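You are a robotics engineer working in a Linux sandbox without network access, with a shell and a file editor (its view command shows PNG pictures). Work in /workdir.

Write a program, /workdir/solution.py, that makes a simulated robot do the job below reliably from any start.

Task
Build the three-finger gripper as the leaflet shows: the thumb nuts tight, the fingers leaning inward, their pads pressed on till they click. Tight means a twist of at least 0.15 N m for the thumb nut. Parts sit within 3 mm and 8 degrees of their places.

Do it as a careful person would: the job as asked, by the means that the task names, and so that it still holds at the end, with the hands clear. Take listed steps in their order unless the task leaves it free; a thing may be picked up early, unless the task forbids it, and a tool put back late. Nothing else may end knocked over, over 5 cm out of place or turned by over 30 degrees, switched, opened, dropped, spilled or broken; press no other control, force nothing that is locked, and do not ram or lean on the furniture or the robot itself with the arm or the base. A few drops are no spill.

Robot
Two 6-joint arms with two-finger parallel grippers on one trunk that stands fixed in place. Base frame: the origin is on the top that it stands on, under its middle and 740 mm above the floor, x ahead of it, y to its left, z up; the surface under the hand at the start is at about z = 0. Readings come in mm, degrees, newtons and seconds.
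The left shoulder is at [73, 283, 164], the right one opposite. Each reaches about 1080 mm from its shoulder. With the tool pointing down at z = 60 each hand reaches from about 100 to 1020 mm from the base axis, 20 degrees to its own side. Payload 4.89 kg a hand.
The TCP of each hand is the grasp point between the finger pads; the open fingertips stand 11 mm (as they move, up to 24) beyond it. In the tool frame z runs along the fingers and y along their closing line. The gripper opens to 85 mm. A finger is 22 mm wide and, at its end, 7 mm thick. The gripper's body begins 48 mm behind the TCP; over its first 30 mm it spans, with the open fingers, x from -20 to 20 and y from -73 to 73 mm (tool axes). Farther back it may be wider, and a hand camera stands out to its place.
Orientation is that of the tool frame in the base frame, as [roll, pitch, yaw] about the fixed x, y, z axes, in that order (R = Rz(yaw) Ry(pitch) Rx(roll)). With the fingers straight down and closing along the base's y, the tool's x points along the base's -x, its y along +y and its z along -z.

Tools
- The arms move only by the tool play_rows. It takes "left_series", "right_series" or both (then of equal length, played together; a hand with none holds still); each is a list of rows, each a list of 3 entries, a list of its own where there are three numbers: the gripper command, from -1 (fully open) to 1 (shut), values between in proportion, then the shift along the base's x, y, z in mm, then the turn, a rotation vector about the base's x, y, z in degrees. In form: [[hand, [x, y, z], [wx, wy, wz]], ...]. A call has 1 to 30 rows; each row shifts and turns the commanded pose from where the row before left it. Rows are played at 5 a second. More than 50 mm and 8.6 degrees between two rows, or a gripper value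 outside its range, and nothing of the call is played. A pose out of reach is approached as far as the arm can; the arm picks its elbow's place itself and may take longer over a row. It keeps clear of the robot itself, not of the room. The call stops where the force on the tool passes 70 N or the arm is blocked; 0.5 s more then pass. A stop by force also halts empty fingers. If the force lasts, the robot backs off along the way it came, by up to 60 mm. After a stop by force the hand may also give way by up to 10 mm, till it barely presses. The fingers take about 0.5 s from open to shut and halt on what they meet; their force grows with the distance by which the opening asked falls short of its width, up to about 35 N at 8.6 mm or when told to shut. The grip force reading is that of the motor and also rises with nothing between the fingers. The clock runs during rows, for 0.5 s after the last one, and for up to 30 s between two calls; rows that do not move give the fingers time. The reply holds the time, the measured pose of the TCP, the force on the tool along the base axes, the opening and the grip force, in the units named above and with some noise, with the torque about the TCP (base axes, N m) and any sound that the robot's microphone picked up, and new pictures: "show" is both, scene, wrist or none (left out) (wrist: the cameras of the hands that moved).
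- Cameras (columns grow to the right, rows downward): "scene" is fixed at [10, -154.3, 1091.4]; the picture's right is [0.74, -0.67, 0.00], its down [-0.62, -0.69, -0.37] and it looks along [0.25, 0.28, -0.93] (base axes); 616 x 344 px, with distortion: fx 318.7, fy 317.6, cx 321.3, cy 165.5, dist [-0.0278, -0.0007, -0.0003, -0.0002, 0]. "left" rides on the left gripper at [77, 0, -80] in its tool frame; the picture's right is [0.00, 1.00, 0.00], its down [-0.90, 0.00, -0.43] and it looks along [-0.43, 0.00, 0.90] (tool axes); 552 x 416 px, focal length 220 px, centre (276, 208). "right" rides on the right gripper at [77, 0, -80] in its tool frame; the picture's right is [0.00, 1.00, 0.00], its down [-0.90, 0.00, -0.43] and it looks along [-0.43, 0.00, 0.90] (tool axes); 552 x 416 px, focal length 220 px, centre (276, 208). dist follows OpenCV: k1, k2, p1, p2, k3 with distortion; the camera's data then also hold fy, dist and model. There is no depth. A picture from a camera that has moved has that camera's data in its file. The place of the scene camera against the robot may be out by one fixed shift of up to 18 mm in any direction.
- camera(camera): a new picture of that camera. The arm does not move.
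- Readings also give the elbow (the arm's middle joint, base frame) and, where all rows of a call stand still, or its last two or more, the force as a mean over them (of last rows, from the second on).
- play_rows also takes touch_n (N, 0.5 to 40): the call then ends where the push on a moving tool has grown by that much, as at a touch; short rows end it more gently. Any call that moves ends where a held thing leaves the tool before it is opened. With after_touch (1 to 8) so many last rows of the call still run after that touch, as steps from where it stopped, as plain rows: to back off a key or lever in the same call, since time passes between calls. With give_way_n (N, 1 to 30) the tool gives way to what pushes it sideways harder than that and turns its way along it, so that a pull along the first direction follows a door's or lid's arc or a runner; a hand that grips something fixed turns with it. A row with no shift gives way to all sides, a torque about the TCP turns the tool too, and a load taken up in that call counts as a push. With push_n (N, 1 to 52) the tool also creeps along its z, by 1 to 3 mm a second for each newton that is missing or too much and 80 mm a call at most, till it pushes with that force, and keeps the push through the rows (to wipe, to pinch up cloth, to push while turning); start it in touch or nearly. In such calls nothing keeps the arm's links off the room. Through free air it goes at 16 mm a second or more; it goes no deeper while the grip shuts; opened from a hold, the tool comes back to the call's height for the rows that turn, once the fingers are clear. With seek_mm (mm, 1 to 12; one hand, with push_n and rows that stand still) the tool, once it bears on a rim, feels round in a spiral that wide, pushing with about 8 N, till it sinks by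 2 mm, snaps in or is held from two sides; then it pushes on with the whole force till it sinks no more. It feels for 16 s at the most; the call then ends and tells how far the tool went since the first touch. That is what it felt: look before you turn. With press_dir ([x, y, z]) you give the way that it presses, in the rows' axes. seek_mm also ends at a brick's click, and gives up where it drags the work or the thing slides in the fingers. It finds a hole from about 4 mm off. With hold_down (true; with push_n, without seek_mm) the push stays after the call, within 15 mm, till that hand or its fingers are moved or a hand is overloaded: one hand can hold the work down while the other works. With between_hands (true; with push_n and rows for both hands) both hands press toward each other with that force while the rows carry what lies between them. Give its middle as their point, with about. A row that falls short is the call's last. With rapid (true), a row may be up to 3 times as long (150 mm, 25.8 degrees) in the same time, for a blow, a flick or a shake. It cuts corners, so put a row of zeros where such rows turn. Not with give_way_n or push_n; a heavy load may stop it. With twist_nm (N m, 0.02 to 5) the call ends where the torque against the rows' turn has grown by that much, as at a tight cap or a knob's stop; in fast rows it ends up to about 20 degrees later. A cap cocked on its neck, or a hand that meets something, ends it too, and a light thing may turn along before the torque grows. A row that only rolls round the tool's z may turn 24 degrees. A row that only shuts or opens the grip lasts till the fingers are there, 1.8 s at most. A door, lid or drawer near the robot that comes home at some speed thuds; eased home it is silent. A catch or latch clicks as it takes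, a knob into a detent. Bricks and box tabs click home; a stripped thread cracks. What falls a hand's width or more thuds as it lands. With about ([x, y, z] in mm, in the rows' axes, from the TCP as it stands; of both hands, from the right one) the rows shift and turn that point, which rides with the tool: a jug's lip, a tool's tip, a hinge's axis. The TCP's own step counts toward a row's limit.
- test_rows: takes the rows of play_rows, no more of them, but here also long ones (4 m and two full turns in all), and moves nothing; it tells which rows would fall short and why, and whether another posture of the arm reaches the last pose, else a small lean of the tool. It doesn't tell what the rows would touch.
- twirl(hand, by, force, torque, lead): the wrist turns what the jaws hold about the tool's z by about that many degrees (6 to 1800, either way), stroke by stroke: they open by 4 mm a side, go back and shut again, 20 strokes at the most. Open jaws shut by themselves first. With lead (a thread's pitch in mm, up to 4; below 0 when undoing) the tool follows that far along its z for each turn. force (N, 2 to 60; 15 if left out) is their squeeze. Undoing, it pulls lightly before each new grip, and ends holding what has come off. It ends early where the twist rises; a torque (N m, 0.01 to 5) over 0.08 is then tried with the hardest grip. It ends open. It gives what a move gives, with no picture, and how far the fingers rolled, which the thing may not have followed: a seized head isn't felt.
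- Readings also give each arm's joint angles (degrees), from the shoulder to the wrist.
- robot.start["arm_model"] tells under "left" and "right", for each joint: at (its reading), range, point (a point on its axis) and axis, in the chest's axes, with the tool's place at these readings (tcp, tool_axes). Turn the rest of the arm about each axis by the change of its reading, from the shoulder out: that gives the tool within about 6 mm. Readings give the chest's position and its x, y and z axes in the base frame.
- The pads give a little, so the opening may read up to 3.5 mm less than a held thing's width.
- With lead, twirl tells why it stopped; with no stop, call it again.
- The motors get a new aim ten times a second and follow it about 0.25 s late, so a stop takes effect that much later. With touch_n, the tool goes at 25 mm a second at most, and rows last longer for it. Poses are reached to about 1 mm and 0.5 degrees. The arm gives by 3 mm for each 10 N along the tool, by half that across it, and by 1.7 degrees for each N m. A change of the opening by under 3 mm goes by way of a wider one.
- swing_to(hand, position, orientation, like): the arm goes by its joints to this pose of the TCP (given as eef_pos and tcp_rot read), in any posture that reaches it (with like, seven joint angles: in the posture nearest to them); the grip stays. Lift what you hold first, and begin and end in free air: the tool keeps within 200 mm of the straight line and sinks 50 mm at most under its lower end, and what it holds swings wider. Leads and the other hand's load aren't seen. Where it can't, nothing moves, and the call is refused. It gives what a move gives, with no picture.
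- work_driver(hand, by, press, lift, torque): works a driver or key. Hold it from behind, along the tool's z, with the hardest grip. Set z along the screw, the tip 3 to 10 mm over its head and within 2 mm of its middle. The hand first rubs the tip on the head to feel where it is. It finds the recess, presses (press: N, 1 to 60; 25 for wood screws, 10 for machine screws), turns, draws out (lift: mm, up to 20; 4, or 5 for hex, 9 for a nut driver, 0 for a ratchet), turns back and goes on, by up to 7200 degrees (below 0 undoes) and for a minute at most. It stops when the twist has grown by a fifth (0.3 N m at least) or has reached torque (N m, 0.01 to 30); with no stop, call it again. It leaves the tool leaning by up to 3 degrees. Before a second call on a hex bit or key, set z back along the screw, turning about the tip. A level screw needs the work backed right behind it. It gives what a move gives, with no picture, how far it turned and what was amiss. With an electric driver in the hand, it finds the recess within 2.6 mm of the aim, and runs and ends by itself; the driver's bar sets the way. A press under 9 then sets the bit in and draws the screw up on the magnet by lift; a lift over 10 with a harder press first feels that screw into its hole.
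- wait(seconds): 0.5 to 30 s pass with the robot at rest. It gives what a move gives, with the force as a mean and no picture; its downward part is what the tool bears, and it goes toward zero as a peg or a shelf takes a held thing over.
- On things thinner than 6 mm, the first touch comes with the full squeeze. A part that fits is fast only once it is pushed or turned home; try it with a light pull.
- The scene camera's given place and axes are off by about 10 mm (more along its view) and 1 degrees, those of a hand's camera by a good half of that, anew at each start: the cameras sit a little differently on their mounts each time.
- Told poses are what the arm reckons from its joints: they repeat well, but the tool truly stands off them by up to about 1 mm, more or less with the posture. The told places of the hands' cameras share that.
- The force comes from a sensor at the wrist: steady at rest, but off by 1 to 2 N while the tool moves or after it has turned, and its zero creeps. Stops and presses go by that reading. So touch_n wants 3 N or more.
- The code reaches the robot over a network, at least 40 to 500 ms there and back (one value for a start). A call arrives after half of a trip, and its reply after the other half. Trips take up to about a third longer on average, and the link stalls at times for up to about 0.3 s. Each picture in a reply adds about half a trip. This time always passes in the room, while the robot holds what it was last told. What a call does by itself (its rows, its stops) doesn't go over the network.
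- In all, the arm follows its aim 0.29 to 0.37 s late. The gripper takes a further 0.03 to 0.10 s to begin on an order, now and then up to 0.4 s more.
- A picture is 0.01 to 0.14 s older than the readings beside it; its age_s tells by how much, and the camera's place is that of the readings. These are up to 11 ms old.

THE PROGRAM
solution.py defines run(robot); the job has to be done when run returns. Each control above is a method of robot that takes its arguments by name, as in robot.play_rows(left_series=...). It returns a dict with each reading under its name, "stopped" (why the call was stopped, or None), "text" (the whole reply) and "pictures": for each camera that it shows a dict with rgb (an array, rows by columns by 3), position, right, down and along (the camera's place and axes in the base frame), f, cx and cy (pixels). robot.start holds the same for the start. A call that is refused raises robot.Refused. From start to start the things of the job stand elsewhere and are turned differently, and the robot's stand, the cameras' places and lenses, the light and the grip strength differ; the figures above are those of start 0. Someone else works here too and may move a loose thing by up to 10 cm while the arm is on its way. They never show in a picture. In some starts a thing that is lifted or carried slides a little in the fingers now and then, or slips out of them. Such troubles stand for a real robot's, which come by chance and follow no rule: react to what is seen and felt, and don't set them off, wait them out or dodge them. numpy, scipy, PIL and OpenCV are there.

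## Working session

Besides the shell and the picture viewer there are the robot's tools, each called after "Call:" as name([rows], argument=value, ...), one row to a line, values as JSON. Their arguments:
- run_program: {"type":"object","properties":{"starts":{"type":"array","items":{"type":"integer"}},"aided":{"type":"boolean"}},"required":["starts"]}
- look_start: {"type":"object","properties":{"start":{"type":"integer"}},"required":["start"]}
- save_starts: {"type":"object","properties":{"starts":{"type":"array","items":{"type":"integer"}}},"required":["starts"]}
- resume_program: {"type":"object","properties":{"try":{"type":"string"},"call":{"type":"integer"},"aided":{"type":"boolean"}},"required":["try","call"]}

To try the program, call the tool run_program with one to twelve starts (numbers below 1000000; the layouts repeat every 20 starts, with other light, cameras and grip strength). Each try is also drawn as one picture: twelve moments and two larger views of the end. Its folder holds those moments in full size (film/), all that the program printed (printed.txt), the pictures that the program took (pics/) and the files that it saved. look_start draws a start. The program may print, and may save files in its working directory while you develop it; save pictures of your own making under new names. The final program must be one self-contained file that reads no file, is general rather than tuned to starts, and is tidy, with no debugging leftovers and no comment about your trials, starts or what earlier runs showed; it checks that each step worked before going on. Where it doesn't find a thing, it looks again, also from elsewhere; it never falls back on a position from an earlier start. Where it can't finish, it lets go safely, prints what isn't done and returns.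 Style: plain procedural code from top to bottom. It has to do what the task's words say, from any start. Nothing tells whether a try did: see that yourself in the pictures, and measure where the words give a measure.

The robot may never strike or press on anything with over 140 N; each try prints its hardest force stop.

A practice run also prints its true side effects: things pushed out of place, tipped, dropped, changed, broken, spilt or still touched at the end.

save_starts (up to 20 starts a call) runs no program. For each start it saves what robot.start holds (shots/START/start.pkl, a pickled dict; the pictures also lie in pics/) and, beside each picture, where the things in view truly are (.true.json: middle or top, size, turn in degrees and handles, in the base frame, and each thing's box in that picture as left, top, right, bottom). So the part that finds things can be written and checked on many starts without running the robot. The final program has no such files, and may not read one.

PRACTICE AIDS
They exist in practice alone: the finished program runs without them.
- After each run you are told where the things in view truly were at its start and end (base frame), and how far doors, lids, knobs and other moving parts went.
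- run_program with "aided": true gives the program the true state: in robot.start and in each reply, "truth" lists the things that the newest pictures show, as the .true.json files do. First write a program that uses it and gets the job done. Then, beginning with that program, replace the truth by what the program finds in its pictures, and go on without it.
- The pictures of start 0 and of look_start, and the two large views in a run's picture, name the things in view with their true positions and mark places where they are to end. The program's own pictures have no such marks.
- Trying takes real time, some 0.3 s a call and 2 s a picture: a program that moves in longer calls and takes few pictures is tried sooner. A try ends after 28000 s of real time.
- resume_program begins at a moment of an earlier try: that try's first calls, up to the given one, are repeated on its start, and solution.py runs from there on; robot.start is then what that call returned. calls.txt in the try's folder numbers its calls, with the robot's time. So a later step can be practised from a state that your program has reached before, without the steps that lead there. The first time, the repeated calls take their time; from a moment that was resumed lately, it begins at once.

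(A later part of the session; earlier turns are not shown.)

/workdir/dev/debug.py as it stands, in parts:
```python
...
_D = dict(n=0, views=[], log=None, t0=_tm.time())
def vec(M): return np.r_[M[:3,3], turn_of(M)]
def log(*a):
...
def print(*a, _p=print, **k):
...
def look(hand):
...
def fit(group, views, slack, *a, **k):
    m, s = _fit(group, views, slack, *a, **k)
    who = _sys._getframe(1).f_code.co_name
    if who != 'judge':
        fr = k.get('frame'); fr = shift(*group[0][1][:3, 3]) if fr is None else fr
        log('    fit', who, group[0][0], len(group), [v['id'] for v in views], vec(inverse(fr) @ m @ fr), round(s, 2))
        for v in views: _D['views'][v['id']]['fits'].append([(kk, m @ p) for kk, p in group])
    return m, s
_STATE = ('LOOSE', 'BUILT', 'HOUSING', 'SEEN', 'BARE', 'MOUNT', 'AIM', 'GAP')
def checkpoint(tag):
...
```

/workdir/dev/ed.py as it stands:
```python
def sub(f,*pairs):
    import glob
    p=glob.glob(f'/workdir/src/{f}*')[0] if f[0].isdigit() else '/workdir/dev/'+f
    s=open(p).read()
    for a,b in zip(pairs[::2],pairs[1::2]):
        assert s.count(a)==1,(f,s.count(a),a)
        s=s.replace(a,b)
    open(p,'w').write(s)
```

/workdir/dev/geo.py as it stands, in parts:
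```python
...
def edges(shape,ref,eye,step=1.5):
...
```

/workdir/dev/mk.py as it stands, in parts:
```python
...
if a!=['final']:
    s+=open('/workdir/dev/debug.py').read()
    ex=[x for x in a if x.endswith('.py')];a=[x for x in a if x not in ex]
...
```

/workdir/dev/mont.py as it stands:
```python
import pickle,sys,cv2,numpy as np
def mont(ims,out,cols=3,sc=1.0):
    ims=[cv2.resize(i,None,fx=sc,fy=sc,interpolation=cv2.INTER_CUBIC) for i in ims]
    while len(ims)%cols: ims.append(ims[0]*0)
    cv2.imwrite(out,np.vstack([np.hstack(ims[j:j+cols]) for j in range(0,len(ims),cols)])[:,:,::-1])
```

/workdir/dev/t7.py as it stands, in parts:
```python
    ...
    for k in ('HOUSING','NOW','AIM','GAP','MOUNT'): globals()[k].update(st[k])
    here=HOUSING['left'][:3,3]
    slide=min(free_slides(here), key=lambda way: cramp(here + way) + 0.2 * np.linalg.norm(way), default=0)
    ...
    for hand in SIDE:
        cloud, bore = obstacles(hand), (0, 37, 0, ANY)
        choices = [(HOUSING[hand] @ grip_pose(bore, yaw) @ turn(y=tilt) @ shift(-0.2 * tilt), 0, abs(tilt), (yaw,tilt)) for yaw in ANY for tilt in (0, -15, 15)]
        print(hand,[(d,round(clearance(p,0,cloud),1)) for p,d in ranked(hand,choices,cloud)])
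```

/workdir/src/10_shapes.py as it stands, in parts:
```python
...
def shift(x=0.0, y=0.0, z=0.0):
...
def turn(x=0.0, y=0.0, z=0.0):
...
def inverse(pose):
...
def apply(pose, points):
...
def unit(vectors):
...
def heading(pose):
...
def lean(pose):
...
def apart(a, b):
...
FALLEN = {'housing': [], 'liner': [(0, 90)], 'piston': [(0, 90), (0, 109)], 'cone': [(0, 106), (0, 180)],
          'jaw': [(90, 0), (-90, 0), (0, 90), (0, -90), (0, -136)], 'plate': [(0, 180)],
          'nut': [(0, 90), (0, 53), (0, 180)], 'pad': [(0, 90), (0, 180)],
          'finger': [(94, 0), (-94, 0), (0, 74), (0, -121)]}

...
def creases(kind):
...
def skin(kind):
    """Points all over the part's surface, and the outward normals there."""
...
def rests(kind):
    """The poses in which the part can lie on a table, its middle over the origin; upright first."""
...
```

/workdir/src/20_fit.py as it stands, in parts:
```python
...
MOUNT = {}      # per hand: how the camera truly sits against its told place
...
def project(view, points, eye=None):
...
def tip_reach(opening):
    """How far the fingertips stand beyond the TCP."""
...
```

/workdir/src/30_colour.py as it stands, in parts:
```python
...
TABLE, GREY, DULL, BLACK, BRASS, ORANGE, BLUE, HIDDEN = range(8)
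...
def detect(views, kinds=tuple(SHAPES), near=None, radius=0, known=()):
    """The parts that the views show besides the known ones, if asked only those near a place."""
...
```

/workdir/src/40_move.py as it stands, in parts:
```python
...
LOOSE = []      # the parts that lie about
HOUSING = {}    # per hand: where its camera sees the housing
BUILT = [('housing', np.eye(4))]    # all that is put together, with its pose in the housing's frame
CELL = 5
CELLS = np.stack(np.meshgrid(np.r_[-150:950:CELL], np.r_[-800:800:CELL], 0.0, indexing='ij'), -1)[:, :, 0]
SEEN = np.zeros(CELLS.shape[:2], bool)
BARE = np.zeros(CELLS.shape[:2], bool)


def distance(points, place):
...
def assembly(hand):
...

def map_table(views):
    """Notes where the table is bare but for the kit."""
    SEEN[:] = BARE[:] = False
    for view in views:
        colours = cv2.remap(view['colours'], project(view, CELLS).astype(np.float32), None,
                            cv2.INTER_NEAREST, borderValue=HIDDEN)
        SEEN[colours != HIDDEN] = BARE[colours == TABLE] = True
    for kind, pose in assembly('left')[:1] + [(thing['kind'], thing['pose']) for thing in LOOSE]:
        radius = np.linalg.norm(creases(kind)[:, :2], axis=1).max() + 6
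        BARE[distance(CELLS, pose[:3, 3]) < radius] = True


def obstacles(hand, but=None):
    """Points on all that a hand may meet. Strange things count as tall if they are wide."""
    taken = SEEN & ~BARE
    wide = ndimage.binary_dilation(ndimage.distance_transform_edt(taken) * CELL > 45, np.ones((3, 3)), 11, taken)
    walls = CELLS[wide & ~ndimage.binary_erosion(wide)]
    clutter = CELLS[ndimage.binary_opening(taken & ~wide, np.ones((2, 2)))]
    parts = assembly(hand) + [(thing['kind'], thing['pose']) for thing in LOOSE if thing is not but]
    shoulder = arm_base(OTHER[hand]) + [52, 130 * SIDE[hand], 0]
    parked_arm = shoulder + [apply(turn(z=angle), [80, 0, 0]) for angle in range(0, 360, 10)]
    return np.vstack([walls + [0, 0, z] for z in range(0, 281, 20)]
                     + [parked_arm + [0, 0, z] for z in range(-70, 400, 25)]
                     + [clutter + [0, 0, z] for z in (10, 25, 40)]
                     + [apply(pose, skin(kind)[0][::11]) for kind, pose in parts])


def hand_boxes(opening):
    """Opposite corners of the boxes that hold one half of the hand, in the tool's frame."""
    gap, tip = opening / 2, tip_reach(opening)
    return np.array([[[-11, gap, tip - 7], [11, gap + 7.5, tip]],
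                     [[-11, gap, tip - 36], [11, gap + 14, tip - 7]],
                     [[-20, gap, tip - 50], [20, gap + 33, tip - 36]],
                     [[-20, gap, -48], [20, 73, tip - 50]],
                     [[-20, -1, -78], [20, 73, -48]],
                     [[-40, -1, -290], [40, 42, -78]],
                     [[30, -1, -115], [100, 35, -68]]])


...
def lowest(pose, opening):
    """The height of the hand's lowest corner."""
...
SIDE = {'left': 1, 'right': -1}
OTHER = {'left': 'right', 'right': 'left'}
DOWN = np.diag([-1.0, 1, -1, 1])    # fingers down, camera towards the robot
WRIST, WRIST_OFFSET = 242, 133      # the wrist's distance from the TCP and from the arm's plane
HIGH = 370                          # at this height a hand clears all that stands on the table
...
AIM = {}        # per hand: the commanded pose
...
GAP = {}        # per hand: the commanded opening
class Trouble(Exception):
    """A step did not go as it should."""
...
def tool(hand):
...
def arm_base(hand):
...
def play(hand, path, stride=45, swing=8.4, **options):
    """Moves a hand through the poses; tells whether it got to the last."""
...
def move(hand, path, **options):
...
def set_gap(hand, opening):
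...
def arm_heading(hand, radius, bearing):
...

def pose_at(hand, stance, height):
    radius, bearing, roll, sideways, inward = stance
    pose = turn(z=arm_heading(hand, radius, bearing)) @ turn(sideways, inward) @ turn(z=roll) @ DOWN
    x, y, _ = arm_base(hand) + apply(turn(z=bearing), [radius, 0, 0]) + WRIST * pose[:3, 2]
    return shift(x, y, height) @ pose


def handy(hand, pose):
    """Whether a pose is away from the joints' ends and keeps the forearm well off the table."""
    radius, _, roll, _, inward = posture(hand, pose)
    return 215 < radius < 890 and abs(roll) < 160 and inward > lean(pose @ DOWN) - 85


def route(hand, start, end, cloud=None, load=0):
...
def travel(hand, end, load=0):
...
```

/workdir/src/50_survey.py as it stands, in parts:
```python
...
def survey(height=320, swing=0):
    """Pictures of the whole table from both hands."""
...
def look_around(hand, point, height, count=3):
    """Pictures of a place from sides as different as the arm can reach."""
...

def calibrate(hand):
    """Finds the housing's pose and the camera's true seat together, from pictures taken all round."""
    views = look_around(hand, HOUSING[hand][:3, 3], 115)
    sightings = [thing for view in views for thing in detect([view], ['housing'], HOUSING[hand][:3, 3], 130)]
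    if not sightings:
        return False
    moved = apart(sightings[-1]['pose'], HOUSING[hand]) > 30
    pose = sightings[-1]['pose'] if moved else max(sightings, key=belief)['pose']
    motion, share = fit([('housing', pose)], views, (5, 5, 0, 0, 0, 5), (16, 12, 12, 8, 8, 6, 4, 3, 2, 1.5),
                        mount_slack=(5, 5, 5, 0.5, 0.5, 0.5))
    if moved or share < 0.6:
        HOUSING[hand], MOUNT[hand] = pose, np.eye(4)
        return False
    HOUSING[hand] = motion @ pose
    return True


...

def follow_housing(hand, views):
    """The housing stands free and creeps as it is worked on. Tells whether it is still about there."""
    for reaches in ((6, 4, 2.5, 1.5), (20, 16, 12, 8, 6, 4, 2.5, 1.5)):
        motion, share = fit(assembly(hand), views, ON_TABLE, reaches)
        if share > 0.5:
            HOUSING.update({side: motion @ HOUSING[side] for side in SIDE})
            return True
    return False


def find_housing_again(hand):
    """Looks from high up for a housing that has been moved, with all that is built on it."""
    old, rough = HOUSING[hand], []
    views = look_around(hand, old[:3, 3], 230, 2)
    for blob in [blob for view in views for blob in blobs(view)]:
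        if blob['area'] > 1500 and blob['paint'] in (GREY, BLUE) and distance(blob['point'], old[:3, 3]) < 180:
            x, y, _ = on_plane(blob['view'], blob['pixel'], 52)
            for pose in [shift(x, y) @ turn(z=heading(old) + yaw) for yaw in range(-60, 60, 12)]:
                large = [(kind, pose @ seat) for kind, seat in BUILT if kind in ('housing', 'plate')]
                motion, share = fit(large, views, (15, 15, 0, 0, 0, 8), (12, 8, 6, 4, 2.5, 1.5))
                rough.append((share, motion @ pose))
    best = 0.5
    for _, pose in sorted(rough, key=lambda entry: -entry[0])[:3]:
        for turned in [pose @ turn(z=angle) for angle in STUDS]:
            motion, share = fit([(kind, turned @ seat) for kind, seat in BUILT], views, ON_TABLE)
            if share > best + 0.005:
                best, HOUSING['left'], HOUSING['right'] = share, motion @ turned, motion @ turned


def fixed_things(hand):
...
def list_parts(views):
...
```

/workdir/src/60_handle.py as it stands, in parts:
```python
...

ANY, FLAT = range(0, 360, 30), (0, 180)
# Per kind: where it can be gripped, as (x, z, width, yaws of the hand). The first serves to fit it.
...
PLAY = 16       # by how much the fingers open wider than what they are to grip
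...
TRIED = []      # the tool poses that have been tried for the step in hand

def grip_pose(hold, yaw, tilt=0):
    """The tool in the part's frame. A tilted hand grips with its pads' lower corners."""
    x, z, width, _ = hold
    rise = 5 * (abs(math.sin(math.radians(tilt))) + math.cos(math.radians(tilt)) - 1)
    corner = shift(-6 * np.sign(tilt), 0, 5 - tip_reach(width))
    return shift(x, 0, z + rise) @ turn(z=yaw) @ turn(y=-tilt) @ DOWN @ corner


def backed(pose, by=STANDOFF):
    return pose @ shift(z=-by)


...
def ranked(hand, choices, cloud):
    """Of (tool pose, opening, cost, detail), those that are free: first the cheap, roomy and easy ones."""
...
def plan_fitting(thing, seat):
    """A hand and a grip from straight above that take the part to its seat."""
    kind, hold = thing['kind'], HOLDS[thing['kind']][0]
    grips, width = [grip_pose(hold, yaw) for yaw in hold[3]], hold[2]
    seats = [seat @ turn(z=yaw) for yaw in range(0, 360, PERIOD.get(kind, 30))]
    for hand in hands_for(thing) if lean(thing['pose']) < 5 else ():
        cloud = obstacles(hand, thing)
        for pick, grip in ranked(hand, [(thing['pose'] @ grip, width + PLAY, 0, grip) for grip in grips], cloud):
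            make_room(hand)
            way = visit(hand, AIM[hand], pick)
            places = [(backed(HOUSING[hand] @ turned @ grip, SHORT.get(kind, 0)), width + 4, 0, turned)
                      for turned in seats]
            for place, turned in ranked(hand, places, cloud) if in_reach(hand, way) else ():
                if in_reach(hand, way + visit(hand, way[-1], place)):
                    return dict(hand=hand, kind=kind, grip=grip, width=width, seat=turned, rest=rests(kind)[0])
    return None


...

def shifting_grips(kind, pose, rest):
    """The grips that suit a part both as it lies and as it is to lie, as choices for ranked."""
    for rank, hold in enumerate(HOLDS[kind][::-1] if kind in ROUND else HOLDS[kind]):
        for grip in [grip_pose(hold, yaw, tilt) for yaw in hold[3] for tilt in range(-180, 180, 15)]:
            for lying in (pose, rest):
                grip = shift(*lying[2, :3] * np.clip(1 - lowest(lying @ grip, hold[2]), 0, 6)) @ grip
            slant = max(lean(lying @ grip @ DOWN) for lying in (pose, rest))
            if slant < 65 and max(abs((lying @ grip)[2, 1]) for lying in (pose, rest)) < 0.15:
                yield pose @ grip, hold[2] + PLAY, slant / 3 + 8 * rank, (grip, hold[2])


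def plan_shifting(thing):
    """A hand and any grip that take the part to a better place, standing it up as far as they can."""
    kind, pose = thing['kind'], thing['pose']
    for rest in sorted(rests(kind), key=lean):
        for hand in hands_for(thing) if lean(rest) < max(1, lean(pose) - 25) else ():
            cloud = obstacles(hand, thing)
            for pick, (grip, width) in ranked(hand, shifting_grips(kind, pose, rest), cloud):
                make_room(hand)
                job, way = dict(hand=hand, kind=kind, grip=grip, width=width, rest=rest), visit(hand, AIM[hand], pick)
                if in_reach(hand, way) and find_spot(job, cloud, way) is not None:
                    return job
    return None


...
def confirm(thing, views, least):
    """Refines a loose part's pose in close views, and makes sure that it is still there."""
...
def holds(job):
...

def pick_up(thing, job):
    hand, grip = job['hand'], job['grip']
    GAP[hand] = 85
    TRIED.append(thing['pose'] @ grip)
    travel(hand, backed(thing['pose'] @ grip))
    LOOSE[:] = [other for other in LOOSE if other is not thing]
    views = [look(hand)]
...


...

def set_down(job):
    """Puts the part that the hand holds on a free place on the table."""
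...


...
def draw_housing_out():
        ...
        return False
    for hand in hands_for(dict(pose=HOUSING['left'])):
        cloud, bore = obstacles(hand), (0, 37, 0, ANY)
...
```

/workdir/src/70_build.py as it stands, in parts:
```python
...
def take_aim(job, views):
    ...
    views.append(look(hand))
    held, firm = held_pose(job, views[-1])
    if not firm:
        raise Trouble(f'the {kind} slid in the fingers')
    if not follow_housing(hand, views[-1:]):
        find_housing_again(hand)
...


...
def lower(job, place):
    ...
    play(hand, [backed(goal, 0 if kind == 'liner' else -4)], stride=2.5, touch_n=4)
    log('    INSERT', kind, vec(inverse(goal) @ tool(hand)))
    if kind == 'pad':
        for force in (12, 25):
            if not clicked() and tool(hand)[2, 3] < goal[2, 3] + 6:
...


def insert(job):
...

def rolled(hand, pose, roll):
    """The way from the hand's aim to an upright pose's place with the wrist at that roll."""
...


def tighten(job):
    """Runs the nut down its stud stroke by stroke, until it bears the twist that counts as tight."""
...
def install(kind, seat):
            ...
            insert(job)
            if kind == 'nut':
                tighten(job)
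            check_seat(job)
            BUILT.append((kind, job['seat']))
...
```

```bash
cd /workdir && cp -r src tmp/src_019 && sed -i -E "s/HOUSING\[hand\]/HOUSING/g; s/HOUSING\['left'\]\[/HOUSING[/g; s/pose=HOUSING\['left'\]/pose=HOUSING/; s/assembly\((hand|'left')\)/assembly()/g; s/fixed_things\((hand|'left')\)/fixed_things()/g" src/*.py && cd dev && cat > /tmp/e.py <<'E'
import sys;sys.path.insert(0,'/workdir/dev')
from ed import sub
import re,glob
def between(f,a,b,new):
    p=glob.glob(f'/workdir/src/{f}*')[0];s=open(p).read();i=s.index(a);j=s.index(b,i) if b else len(s)
    open(p,'w').write(s[:i]+new+s[j:])
sub('40',"HOUSING = {}    # per hand: where its camera sees the housing\n","HOUSING = np.eye(4)\n",
"SEEN = np.zeros(CELLS.shape[:2], bool)\nBARE = np.zeros(CELLS.shape[:2], bool)\n","BARE = np.zeros(CELLS.shape[:2], bool)\nSTRANGE = []    # points on the things that are not of the kit, layer by layer\n")
between('40','def map_table','def hand_boxes','''def map_table(views):
    """Notes where the table is bare but for the kit, and how high the other things may be."""
    taken = np.zeros_like(BARE)
    BARE[:] = False
    for view in views:
        colours = cv2.remap(view['colours'], project(view, CELLS).astype(np.float32), None,
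                            cv2.INTER_NEAREST, borderValue=HIDDEN)
        taken[colours != HIDDEN] = BARE[colours == TABLE] = True
    for kind, pose in assembly()[:1] + [(thing['kind'], thing['pose']) for thing in LOOSE]:
        radius = np.linalg.norm(creases(kind)[:, :2], axis=1).max() + 6
        BARE[distance(CELLS, pose[:3, 3]) < radius] = True
    taken &= ~BARE
    wide = ndimage.binary_dilation(ndimage.distance_transform_edt(taken) * CELL > 45, np.ones((3, 3)), 11, taken)
    heights = np.where(wide, 290, 50 * ndimage.binary_opening(taken & ~wide, np.ones((2, 2))))
    back = CELLS[ndimage.binary_erosion(BARE, iterations=8), 0].max(initial=0)
    board = ndimage.binary_opening(wide & (CELLS[..., 0] > 300) & (CELLS[..., 0] < back), np.ones((10, 70)))
    leaflet = ndimage.binary_dilation(board, np.ones((3, 3)), 5, wide)
    heights[leaflet] = np.minimum(50 + 2 * CELL * leaflet.cumsum(0), 290)[leaflet]     # it leans back
    STRANGE[:] = [CELLS[(heights > z) & ~ndimage.binary_erosion(heights > z)] + [0, 0, z] for z in range(5, 290, 20)]


def obstacles(hand, but=None):
    """Points on all that a hand may meet."""
    parts = assembly() + [(thing['kind'], thing['pose']) for thing in LOOSE if thing is not but]
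    shoulder = arm_base(OTHER[hand]) + [52, 130 * SIDE[hand], 0]
    parked_arm = shoulder + [apply(turn(z=angle), [80, 0, 0]) for angle in range(0, 360, 10)]
    return np.vstack(STRANGE + [parked_arm + [0, 0, z] for z in range(-70, 400, 25)]
                     + [apply(pose, skin(kind)[0][::11]) for kind, pose in parts])


''')
between('40','def pose_at','def handy','''def pose_at(hand, stance, height):
    """The tool's pose in that posture, drawn in as far as the arm's length demands."""
    radius, bearing, roll, sideways, inward = stance
    slope = turn(sideways, inward)
    out, down = 100 * unit(slope[[2, 0], 2])    # the link between forearm and wrist
    rise = height + WRIST * slope[2, 2] + down - arm_base(hand)[2]
    radius = min(radius, math.hypot(math.sqrt(ARM ** 2 - rise ** 2) + out, WRIST_OFFSET))
    pose = turn(z=arm_heading(hand, radius, bearing)) @ slope @ turn(z=roll) @ DOWN
    x, y, _ = arm_base(hand) + apply(turn(z=bearing), [radius, 0, 0]) + WRIST * pose[:3, 2]
    return shift(x, y, height) @ pose


''')
sub('40',"WRIST, WRIST_OFFSET = 242, 133 ","ARM = 800                           # upper arm and forearm, nearly straight\nWRIST, WRIST_OFFSET = 242, 133 ")
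between('50','def calibrate','def follow_housing','''def calibrate(hand, thing):
    """Finds a part's pose and the camera's true seat together, from pictures taken all round."""
    kind, place = thing['kind'], thing['pose'][:3, 3]
    views = look_around(hand, place, 115)
    sightings = [seen for view in views for seen in detect([view], [kind], place, 130)]
    if len(views) < 3 or not sightings:
        return False
    moved = apart(sightings[-1]['pose'], thing['pose']) > 30
    thing['pose'][:] = (sightings[-1] if moved else max(sightings, key=belief))['pose']
    motion, share = fit([(kind, thing['pose'])], views, (5, 5, 0, 0, 0, 5), (16, 12, 12, 8, 8, 6, 4, 3, 2, 1.5),
                        mount_slack=(5, 5, 5, 0.5, 0.5, 0.5))
    if moved or share < 0.6:
        MOUNT[hand] = np.eye(4)
        return False
    thing['pose'][:] = motion @ thing['pose']
    return True


def landmarks(hand, views):
    """The parts that a camera can be set right on: the housing, or else another large one."""
    yield from [dict(kind='housing', pose=HOUSING)] * 2
    own = [view for view in views if view['hand'] == hand]
    yield from sorted(detect(own, ['plate', 'liner', 'cone', 'piston'], known=fixed_things()), key=belief)[::-1][:4]


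def find_kit():
    """Finds the housing, sets both cameras right, and then finds the loose parts."""
    LOOSE.clear()
    for swing in (0, 50, -50):
        views = survey(swing=swing)
        sightings = [thing for view in views for thing in detect([view], ['housing'])]
        if sightings:
            HOUSING[:] = max(sightings, key=belief)['pose']
            map_table(views)
            if all(any(calibrate(hand, thing) for thing in landmarks(hand, views)) for hand in reversed(SIDE)):
                list_parts(views)
                return
    raise Trouble('the kit was not found')


''')
sub('50',"HOUSING.update({side: motion @ HOUSING[side] for side in SIDE})","HOUSING[:] = motion @ HOUSING",
"old, rough = HOUSING, []","old, rough = HOUSING.copy(), []",
"best, HOUSING['left'], HOUSING['right'] = share, motion @ turned, motion @ turned","best, HOUSING[:] = share, motion @ turned")
between('60','ANY, FLAT','PLAY =','''ANY, FLAT, ACROSS = range(0, 360, 30), (0, 180), (90, 270)
# Per kind: where it can be gripped, as (place, width, yaws of the hand). The first serves to fit it.
HOLDS = {'liner': [(shift(z=25), 43.6, ANY), (shift(z=13), 43.6, ANY)],
         'piston': [(shift(z=42), 9.8, ANY), (shift(z=46), 9.8, ANY), (shift(z=10), 36.4, ANY)],
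         'cone': [(shift(z=17.5), 20, ANY), (shift(z=20), 20, ANY), (shift(z=1.5), 31.6, ANY)],
         'jaw': [(shift(9.6, 0, 21), 9.8, FLAT), (shift(9.6, 0, 26), 9.8, FLAT), (shift(9.6, 0, 26), 12, ACROSS),
                 (shift(-6, 0, 7), 15.6, FLAT)],
         'plate': [(shift(z=12), 28.8, ANY), (shift(z=15), 28.8, ANY)],
         'nut': [(shift(z=14), 20.4, ANY), (shift(z=9), 20.4, ANY)],
         'finger': [(shift(z=10), 18, FLAT), (shift(10, 0, 34), 14, FLAT),
                    (shift(8, 0, 32) @ turn(y=35), 17.5, ACROSS), (shift(14, 0, 48.7), 6, ANY)],
         'pad': [(shift(z=11), 16.8, ANY), (shift(z=13), 16.8, ANY), (shift(z=6), 16.8, ANY)]}
''')
between('60','def grip_pose','def backed','''def grip_pose(hold, yaw, tilt=0):
    """The tool in the part's frame, with the fingertips 5 mm beyond the hold."""
    place, width, _ = hold
    return place @ turn(z=yaw) @ turn(y=tilt) @ DOWN @ shift(z=5 - tip_reach(width))


''')
sub('60',"for yaw in hold[3]], hold[2]\n","for yaw in hold[2]], hold[1]\n","obstacles(hand), (0, 37, 0, ANY)","obstacles(hand), (shift(z=37), 0, ANY)")
between('60','def shifting_grips','def plan_shifting','''def shifting_grips(kind, pose, rest):
    """The grips that suit a part both as it lies and as it is to lie, as choices for ranked."""
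    for hold in HOLDS[kind]:
        _, width, yaws = hold
        for centred in [grip_pose(hold, yaw, tilt) for yaw in yaws for tilt in range(-180, 180, 9)]:
            slant = max(lean(lying @ centred @ DOWN) for lying in (pose, rest))
            for grip in [centred @ shift(aside) for aside in (0, -6, 6) if slant < 65]:
                x, y, z = apply(inverse(grip), skin(kind)[0]).T
                depth, side = tip_reach(width) - z[abs(x) < 11.5], abs(y[abs(x) < 11.5]) - width / 2
                back = max(depth[side > 1].max(initial=-1) + 1,
                           *[(lowest(lying @ grip, width) - 1) / (lying @ grip)[2, 2] for lying in (pose, rest)])
                if back < 2.5:
                    grip, touched = backed(grip, back), np.sum((side > -1.2) & (depth > back))
                    cost = slant / 3 + 40 * abs((pose @ grip)[2, 1]) + 100 / math.sqrt(touched + 1)
                    yield pose @ grip, width + PLAY, cost, (grip, width)
                    break


''')
between('60','def pick_up','def set_down','''def see_in_hand(job, view, slack, guesses):
    """The pose of the held part as the view shows it, fitted from several guesses, and the share of its edges."""
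    pose, fits = view['tool'] @ inverse(job['grip']), []
    pads = view['tool'] @ shift(z=tip_reach(job['width']) - 5)
    for start in [pads @ guess @ inverse(pads) @ pose for guess in guesses]:
        motion, share = fit([(job['kind'], start)], [view], slack, (8, 5, 3, 2, 1.5), frame=pads)
        fits.append((motion @ start, share))
    best = max(fits, key=lambda entry: entry[1])
    log('    HAND', _sys._getframe(1).f_code.co_name, job['kind'], view['id'], vec(inverse(pads) @ best[0] @ inverse(pose) @ pads), round(best[1], 2))
    return best


def pick_up(thing, job):
    hand, kind, grip = job['hand'], job['kind'], job['grip']
    GAP[hand] = 85
    TRIED.append(thing['pose'] @ grip)
    travel(hand, backed(thing['pose'] @ grip))
    LOOSE[:] = [other for other in LOOSE if other is not thing]
    views = [look(hand)]
    confirm(thing, views, 0.5)
    GAP[hand] = job['width'] + PLAY
    move(hand, [backed(thing['pose'] @ grip, 50)])
    move(hand, [thing['pose'] @ grip], touch_n=6)
    confirm(thing, views + [look(hand)], 0.35)
    if apart(tool(hand), thing['pose'] @ grip) > 1:
        move(hand, [thing['pose'] @ grip])
    set_gap(hand, 0)
    if not holds(job):
        raise Trouble(f'the fingers did not close on the {kind}')
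    off = inverse(thing['pose'] @ grip) @ tool(hand)
    job['grip'] = grip @ shift(off[0, 3], 0, off[2, 3])
    if 'seat' in job:
        view, twists = look(hand), range(-18, 19, 6) if kind == 'plate' else [0]
        pose, _ = see_in_hand(job, view, (3, 0.5, 0, 0, 0, 4 * (kind == 'plate')), [turn(z=a) for a in twists])
        job['grip'] = inverse(pose) @ view['tool']
    move(hand, [shift(z=8) @ AIM[hand], backed(AIM[hand])], stride=25)


def check_hold(job):
    if not holds(job):
        raise Trouble(f'the {job["kind"]} slipped out of the fingers')


def held_pose(job, view):
    """Where the view shows the part in the fingers; it has to be where they took it."""
    check_hold(job)
    kind, taken = job['kind'], view['tool'] @ inverse(job['grip'])
    pose, share = see_in_hand(job, view, (3, 0.5, 0, 0, 0, 2 * (kind == 'plate')), [np.eye(4)])
    if share < 0.4 or apart(pose, taken) > 2:
        pose, _ = see_in_hand(job, view, (3, 0.5, 2, 0, 5, 0), [turn(y=a) for a in range(-30, 31, 10)])
        job['grip'] = inverse(pose) @ view['tool']
        raise Trouble(f'the {kind} slid in the fingers')
    pixels = project(view, apply(pose, creases(kind)[:, :3]))
    cv2.fillConvexPoly(view['free'], cv2.convexHull(np.round(pixels).astype(np.int32)), 0)
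    return pose


''')
sub('70','''    held, firm = held_pose(job, views[-1])
    if not firm:
        raise Trouble(f'the {kind} slid in the fingers')
''','''    held = held_pose(job, views[-1])
''','''    log('    INSERT', kind, vec(inverse(goal) @ tool(hand)))
''','''    log('    INSERT', kind, vec(inverse(goal) @ tool(hand)))
    check_hold(job)
''','''def rolled(''','''def press_home(job):
    """Lets the liner slide down the bore and follows it with the fingertips on its rim."""
    hand, span = job['hand'], 20
    rim = apply(HOUSING @ job['seat'], [0, 0, creases('liner')[:, 2].max() + tip_reach(span)])
    home = shift(*rim) @ turn(z=heading(AIM[hand] @ DOWN)) @ DOWN
    set_gap(hand, job['width'] + 7)
    move(hand, [backed(AIM[hand], 15), backed(home, 32)], stride=20)
    set_gap(hand, span)
    for force in (6, 20):
        play(hand, [backed(home, -5)], stride=3, touch_n=force)
        log('    PRESS', vec(inverse(home) @ tool(hand)))
        if tool(hand)[2, 3] < home[2, 3] + 2:
            move(hand, [backed(home, 20)], stride=20)
            return
    move(hand, [backed(home, 32)], stride=20)
    raise Trouble('the liner would not go down')


def rolled(''','''            if kind == 'nut':
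                tighten(job)
''','''            if kind == 'liner':
                press_home(job)
            elif kind == 'nut':
                tighten(job)
''')
sub('debug.py',"'SEEN', 'BARE'","'STRANGE', 'BARE'","    if who != 'judge':\n","    if who == 'see_in_hand': _D['views'][views[0]['id']]['fits'].append([(kk, m @ p) for kk, p in group])\n    elif who not in ('judge', 'judge_stray'):\n")
E
python3 /tmp/e.py && cat >> ed.py <<'E'
def between(f,a,b,new):
    import glob
    p=glob.glob(f'/workdir/src/{f}*')[0];s=open(p).read();i=s.index(a);j=s.index(b,i) if b else len(s)
    open(p,'w').write(s[:i]+new+s[j:])
E
cat > t10.py <<'E'
from off import *
for kind in HOLDS:
    R=rests(kind)
    for i,pose in enumerate(R):
        o=f'{kind} {([(0,0)]+FALLEN[kind])[i]}:'
        for j,rest in enumerate(R):
            if lean(rest) < max(1, lean(pose) - 25):
                t=time.time();G=sorted(shifting_grips(kind,pose,rest),key=lambda g:g[2]);G=[g for g in G if lowest(g[0],g[1])>.5]
                if G: g=G[0];o+=f" ->{j}: n{len(G)} w{g[3][1]} cost{g[2]:.0f} tilt{lean(g[0]@DOWN):.0f}/{lean(rest@g[3][0]@DOWN):.0f} tip{apply(g[3][0],[0,0,tip_reach(g[3][1])]).round()}";break
        print(o,round(time.time()-t,1))
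E
python3 t10.py
```

```text
liner (0, 0): ->0: n312 w43.6 cost4 tilt0/0 tip[0. 0. 8.] 0.2
liner (0, 90): ->0: n12 w43.6 cost19 tilt45/45 tip[4. 0. 9.] 0.1
piston (0, 0): ->0: n504 w36.4 cost7 tilt0/0 tip[0. 0. 5.] 0.2
piston (0, 90): ->0: n25 w36.4 cost23 tilt45/45 tip[ 8.  0. 11.] 0.1
piston (0, 109): ->0: n7 w9.8 cost28 tilt55/54 tip[ 0.  0. 34.] 0.1
cone (0, 0): ->0: n312 w20 cost8 tilt0/0 tip[ 0.  0. 12.] 0.2
cone (0, 106): ->0: n1 w20 cost29 tilt61/45 tip[-1.  0. 13.] 0.1
cone (0, 180): ->1: n13 w31.6 cost24 tilt36/38 tip[3. 0. 6.] 0.1
jaw (0, 0): ->0: n108 w15.6 cost5 tilt0/0 tip[-6.  0.  2.] 0.0
jaw (90, 0): ->0: n4 w12 cost25 tilt45/45 tip[10.  2. 19.] 0.0
jaw (-90, 0): ->0: n4 w12 cost25 tilt45/45 tip[10. -1. 19.] 0.0
jaw (0, 90): ->0: n8 w15.6 cost21 tilt45/45 tip[1. 0. 9.] 0.0
jaw (0, -90): ->0: n15 w9.8 cost20 tilt45/45 tip[ 2.  0. 22.] 0.0
jaw (0, -136): ->4: n24 w15.6 cost13 tilt19/27 tip[-10.   0.   9.] 0.0
plate (0, 0): ->0: n312 w28.8 cost13 tilt0/0 tip[0. 0. 7.] 0.1
plate (0, 180): 0.0
nut (0, 0): ->0: n312 w20.4 cost7 tilt0/0 tip[0. 0. 4.] 0.1
nut (0, 90): ->0: n4 w20.4 cost26 tilt36/54 tip[ 3. -0. 12.] 0.0
nut (0, 53): ->0: n28 w20.4 cost17 tilt26/27 tip[2. 0. 6.] 0.1
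nut (0, 180): 0.0
finger (0, 0): ->0: n186 w14 cost4 tilt0/0 tip[10.  0. 29.] 0.1
finger (94, 0): ->0: n1 w17.5 cost27 tilt57/48 tip[ 5.  3. 27.] 0.0
finger (-94, 0): ->0: n1 w17.5 cost27 tilt57/48 tip[ 5. -3. 27.] 0.0
finger (0, 74): ->0: n20 w14 cost17 tilt38/36 tip[12.  0. 32.] 0.0
finger (0, -121): 0.0
pad (0, 0): ->0: n420 w16.8 cost6 tilt0/0 tip[0. 0. 1.] 0.1
pad (0, 90): ->0: n3 w16.8 cost29 tilt27/63 tip[ 2. -0. 12.] 0.1
pad (0, 180): ->1: n1 w16.8 cost29 tilt27/63 tip[-4.  0. 12.] 0.1
```

```bash
cd /workdir/dev && cat > /tmp/a.py <<'E'
import sys;sys.path.insert(0,'/workdir/dev')
from off import *
kind='finger';pose=rests(kind)[4];rest=rests(kind)[0];hold=HOLDS[kind][1];width=14
for yaw in (0,180):
  for tilt in (-63,63):
    c=grip_pose(hold,yaw,tilt);print(yaw,tilt,[round(lean(l@c@DOWN)) for l in (pose,rest)])
    for aside in (0,-6,6):
        grip=c@shift(aside);x,y,z=apply(inverse(grip),skin(kind)[0]).T
        depth, side = tip_reach(width) - z[abs(x) < 11.5], abs(y[abs(x) < 11.5]) - width / 2
        print('  ',aside,depth[side>1].max(initial=-9).round(1),[round(lowest(l@grip,width),1) for l in (pose,rest)])
print(pose)
E
python3 /tmp/a.py
```

```text
0 -63 [176, 63]
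   0 -9.0 [np.float64(-300.0), np.float64(-15.4)]
   -6 -9.0 [np.float64(-300.5), np.float64(-10.0)]
   6 0.2 [np.float64(-299.6), np.float64(-20.7)]
0 63 [58, 63]
   0 -9.0 [np.float64(-27.0), np.float64(21.9)]
   -6 -3.4 [np.float64(-21.9), np.float64(16.6)]
   6 -9.0 [np.float64(-32.1), np.float64(27.3)]
180 -63 [58, 63]
   0 -9.0 [np.float64(-0.5), np.float64(-15.4)]
   -6 -9.0 [np.float64(-5.6), np.float64(-10.0)]
   6 -3.4 [np.float64(4.6), np.float64(-20.7)]
180 63 [176, 63]
   0 -9.0 [np.float64(-300.0), np.float64(21.9)]
   -6 0.2 [np.float64(-299.6), np.float64(16.6)]
   6 -9.0 [np.float64(-300.5), np.float64(27.3)]
[[-0.52  0.   -0.86 18.71]
 [ 0.    1.    0.    0.  ]
 [ 0.86  0.   -0.52 20.42]
 [ 0.    0.    0.    1.  ]]
```

```bash
cd /workdir/dev && cat > /tmp/e.py <<'E'
import sys;sys.path.insert(0,'/workdir/dev')
from ed import *
between('60','def shifting_grips','def plan_shifting','''def shifting_grips(kind, pose, rest):
    """The grips that suit a part both as it lies and as it is to lie, as choices for ranked."""
    tilts = range(-180, 180, 15 if lean(pose) < 5 else 5)
    for rank, hold in enumerate(HOLDS[kind]):
        _, width, yaws = hold
        for centred in [grip_pose(hold, yaw, tilt) for yaw in yaws for tilt in tilts]:
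            slant, grips = max(lean(lying @ centred @ DOWN) for lying in (pose, rest)), []
            for aside in (0, -3, 3, -6, 6) if slant < 70 else ():
                grip = centred @ shift(aside)
                x, y, z = apply(inverse(grip), skin(kind)[0]).T
                shoulder = z[(abs(x) < 11.5) & (abs(y) > width / 2 + 1)].min(initial=99)
                back = max(0, tip_reach(width) + 1 - shoulder,
                           *[(lowest(lying @ grip, width) - 1) / (lying @ grip)[2, 2] for lying in (pose, rest)])
                grips.append((4 * back + abs(aside) / 2, back, aside))
            if grips and min(grips)[1] < 2.5:
                cost, back, aside = min(grips)
                grip = backed(centred @ shift(aside), back)
                cost += slant / 3 + 40 * abs((pose @ grip)[2, 1]) + 2 * rank + 10 * (width < 8)
                yield pose @ grip, width + PLAY, cost, (grip, width)


''')
sub('60',"(shift(z=9), 20.4, ANY)]","(shift(z=10), 20.4, ANY), (shift(z=6.5), 20.4, ANY)]",
"(shift(z=13), 16.8, ANY), (shift(z=6), 16.8, ANY)]","(shift(z=14), 16.8, ANY), (shift(z=4), 16.8, ANY)]")
sub('10',"(0, 74), (0, -121)","(0, 74), (0, -90), (0, -121)")
E
python3 /tmp/e.py; python3 t10.py
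```

```text
liner (0, 0): ->0: n192 w43.6 cost0 tilt0/0 tip[ 0.  0. 20.] 0.3
liner (0, 90): ->0: n23 w43.6 cost15 tilt45/45 tip[ 4.  0. 21.] 0.3
piston (0, 0): ->0: n312 w9.8 cost0 tilt0/0 tip[ 0.  0. 37.] 0.3
piston (0, 90): ->0: n50 w9.8 cost15 tilt45/45 tip[ 4.  0. 38.] 0.2
piston (0, 109): ->0: n12 w9.8 cost23 tilt59/50 tip[-0.  0. 34.] 0.1
cone (0, 0): ->0: n192 w20 cost0 tilt0/0 tip[ 0.  0. 12.] 0.2
cone (0, 106): ->0: n3 w20 cost26 tilt66/40 tip[ 1.  0. 14.] 0.1
cone (0, 180): ->1: n25 w31.6 cost17 tilt35/39 tip[3. 0. 6.] 0.2
jaw (0, 0): ->0: n64 w9.8 cost0 tilt0/0 tip[10.  0. 16.] 0.0
jaw (90, 0): ->0: n8 w12 cost25 tilt50/40 tip[10.  2. 19.] 0.0
jaw (-90, 0): ->0: n11 w12 cost25 tilt50/40 tip[10. -2. 19.] 0.0
jaw (0, 90): ->0: n15 w9.8 cost28 tilt50/40 tip[ 7.  0. 20.] 0.0
jaw (0, -90): ->0: n25 w9.8 cost17 tilt45/45 tip[ 6.  0. 22.] 0.0
jaw (0, -136): ->4: n40 w9.8 cost12 tilt21/25 tip[ 8.  0. 28.] 0.1
plate (0, 0): ->0: n192 w28.8 cost0 tilt0/0 tip[0. 0. 7.] 0.1
plate (0, 180): 0.1
nut (0, 0): ->0: n276 w20.4 cost0 tilt0/0 tip[0. 0. 9.] 0.1
nut (0, 90): ->0: n13 w20.4 cost19 tilt45/45 tip[1. 0. 9.] 0.2
nut (0, 53): ->0: n66 w20.4 cost9 tilt28/25 tip[2. 0. 9.] 0.3
nut (0, 180): ->1: n6 w20.4 cost29 tilt25/65 tip[-1.  0. 12.] 0.2
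finger (0, 0): ->0: n114 w18 cost0 tilt0/0 tip[0. 0. 5.] 0.1
finger (94, 0): ->0: n3 w17.5 cost34 tilt63/45 tip[ 4.  3. 27.] 0.1
finger (-94, 0): ->0: n3 w17.5 cost34 tilt63/45 tip[ 4. -3. 27.] 0.1
finger (0, 74): ->0: n41 w18 cost15 tilt34/40 tip[5. 0. 8.] 0.1
finger (0, -90): ->0: n23 w14 cost17 tilt45/45 tip[ 6.  0. 30.] 0.1
finger (0, -121): ->0: n1 w14 cost34 tilt66/55 tip[ 9.  0. 30.] 0.1
pad (0, 0): ->0: n204 w16.8 cost0 tilt0/0 tip[0. 0. 6.] 0.1
pad (0, 90): ->0: n8 w16.8 cost25 tilt60/30 tip[-3.  0.  7.] 0.2
pad (0, 180): ->1: n5 w16.8 cost27 tilt30/60 tip[-3.  0. 11.] 0.2
```

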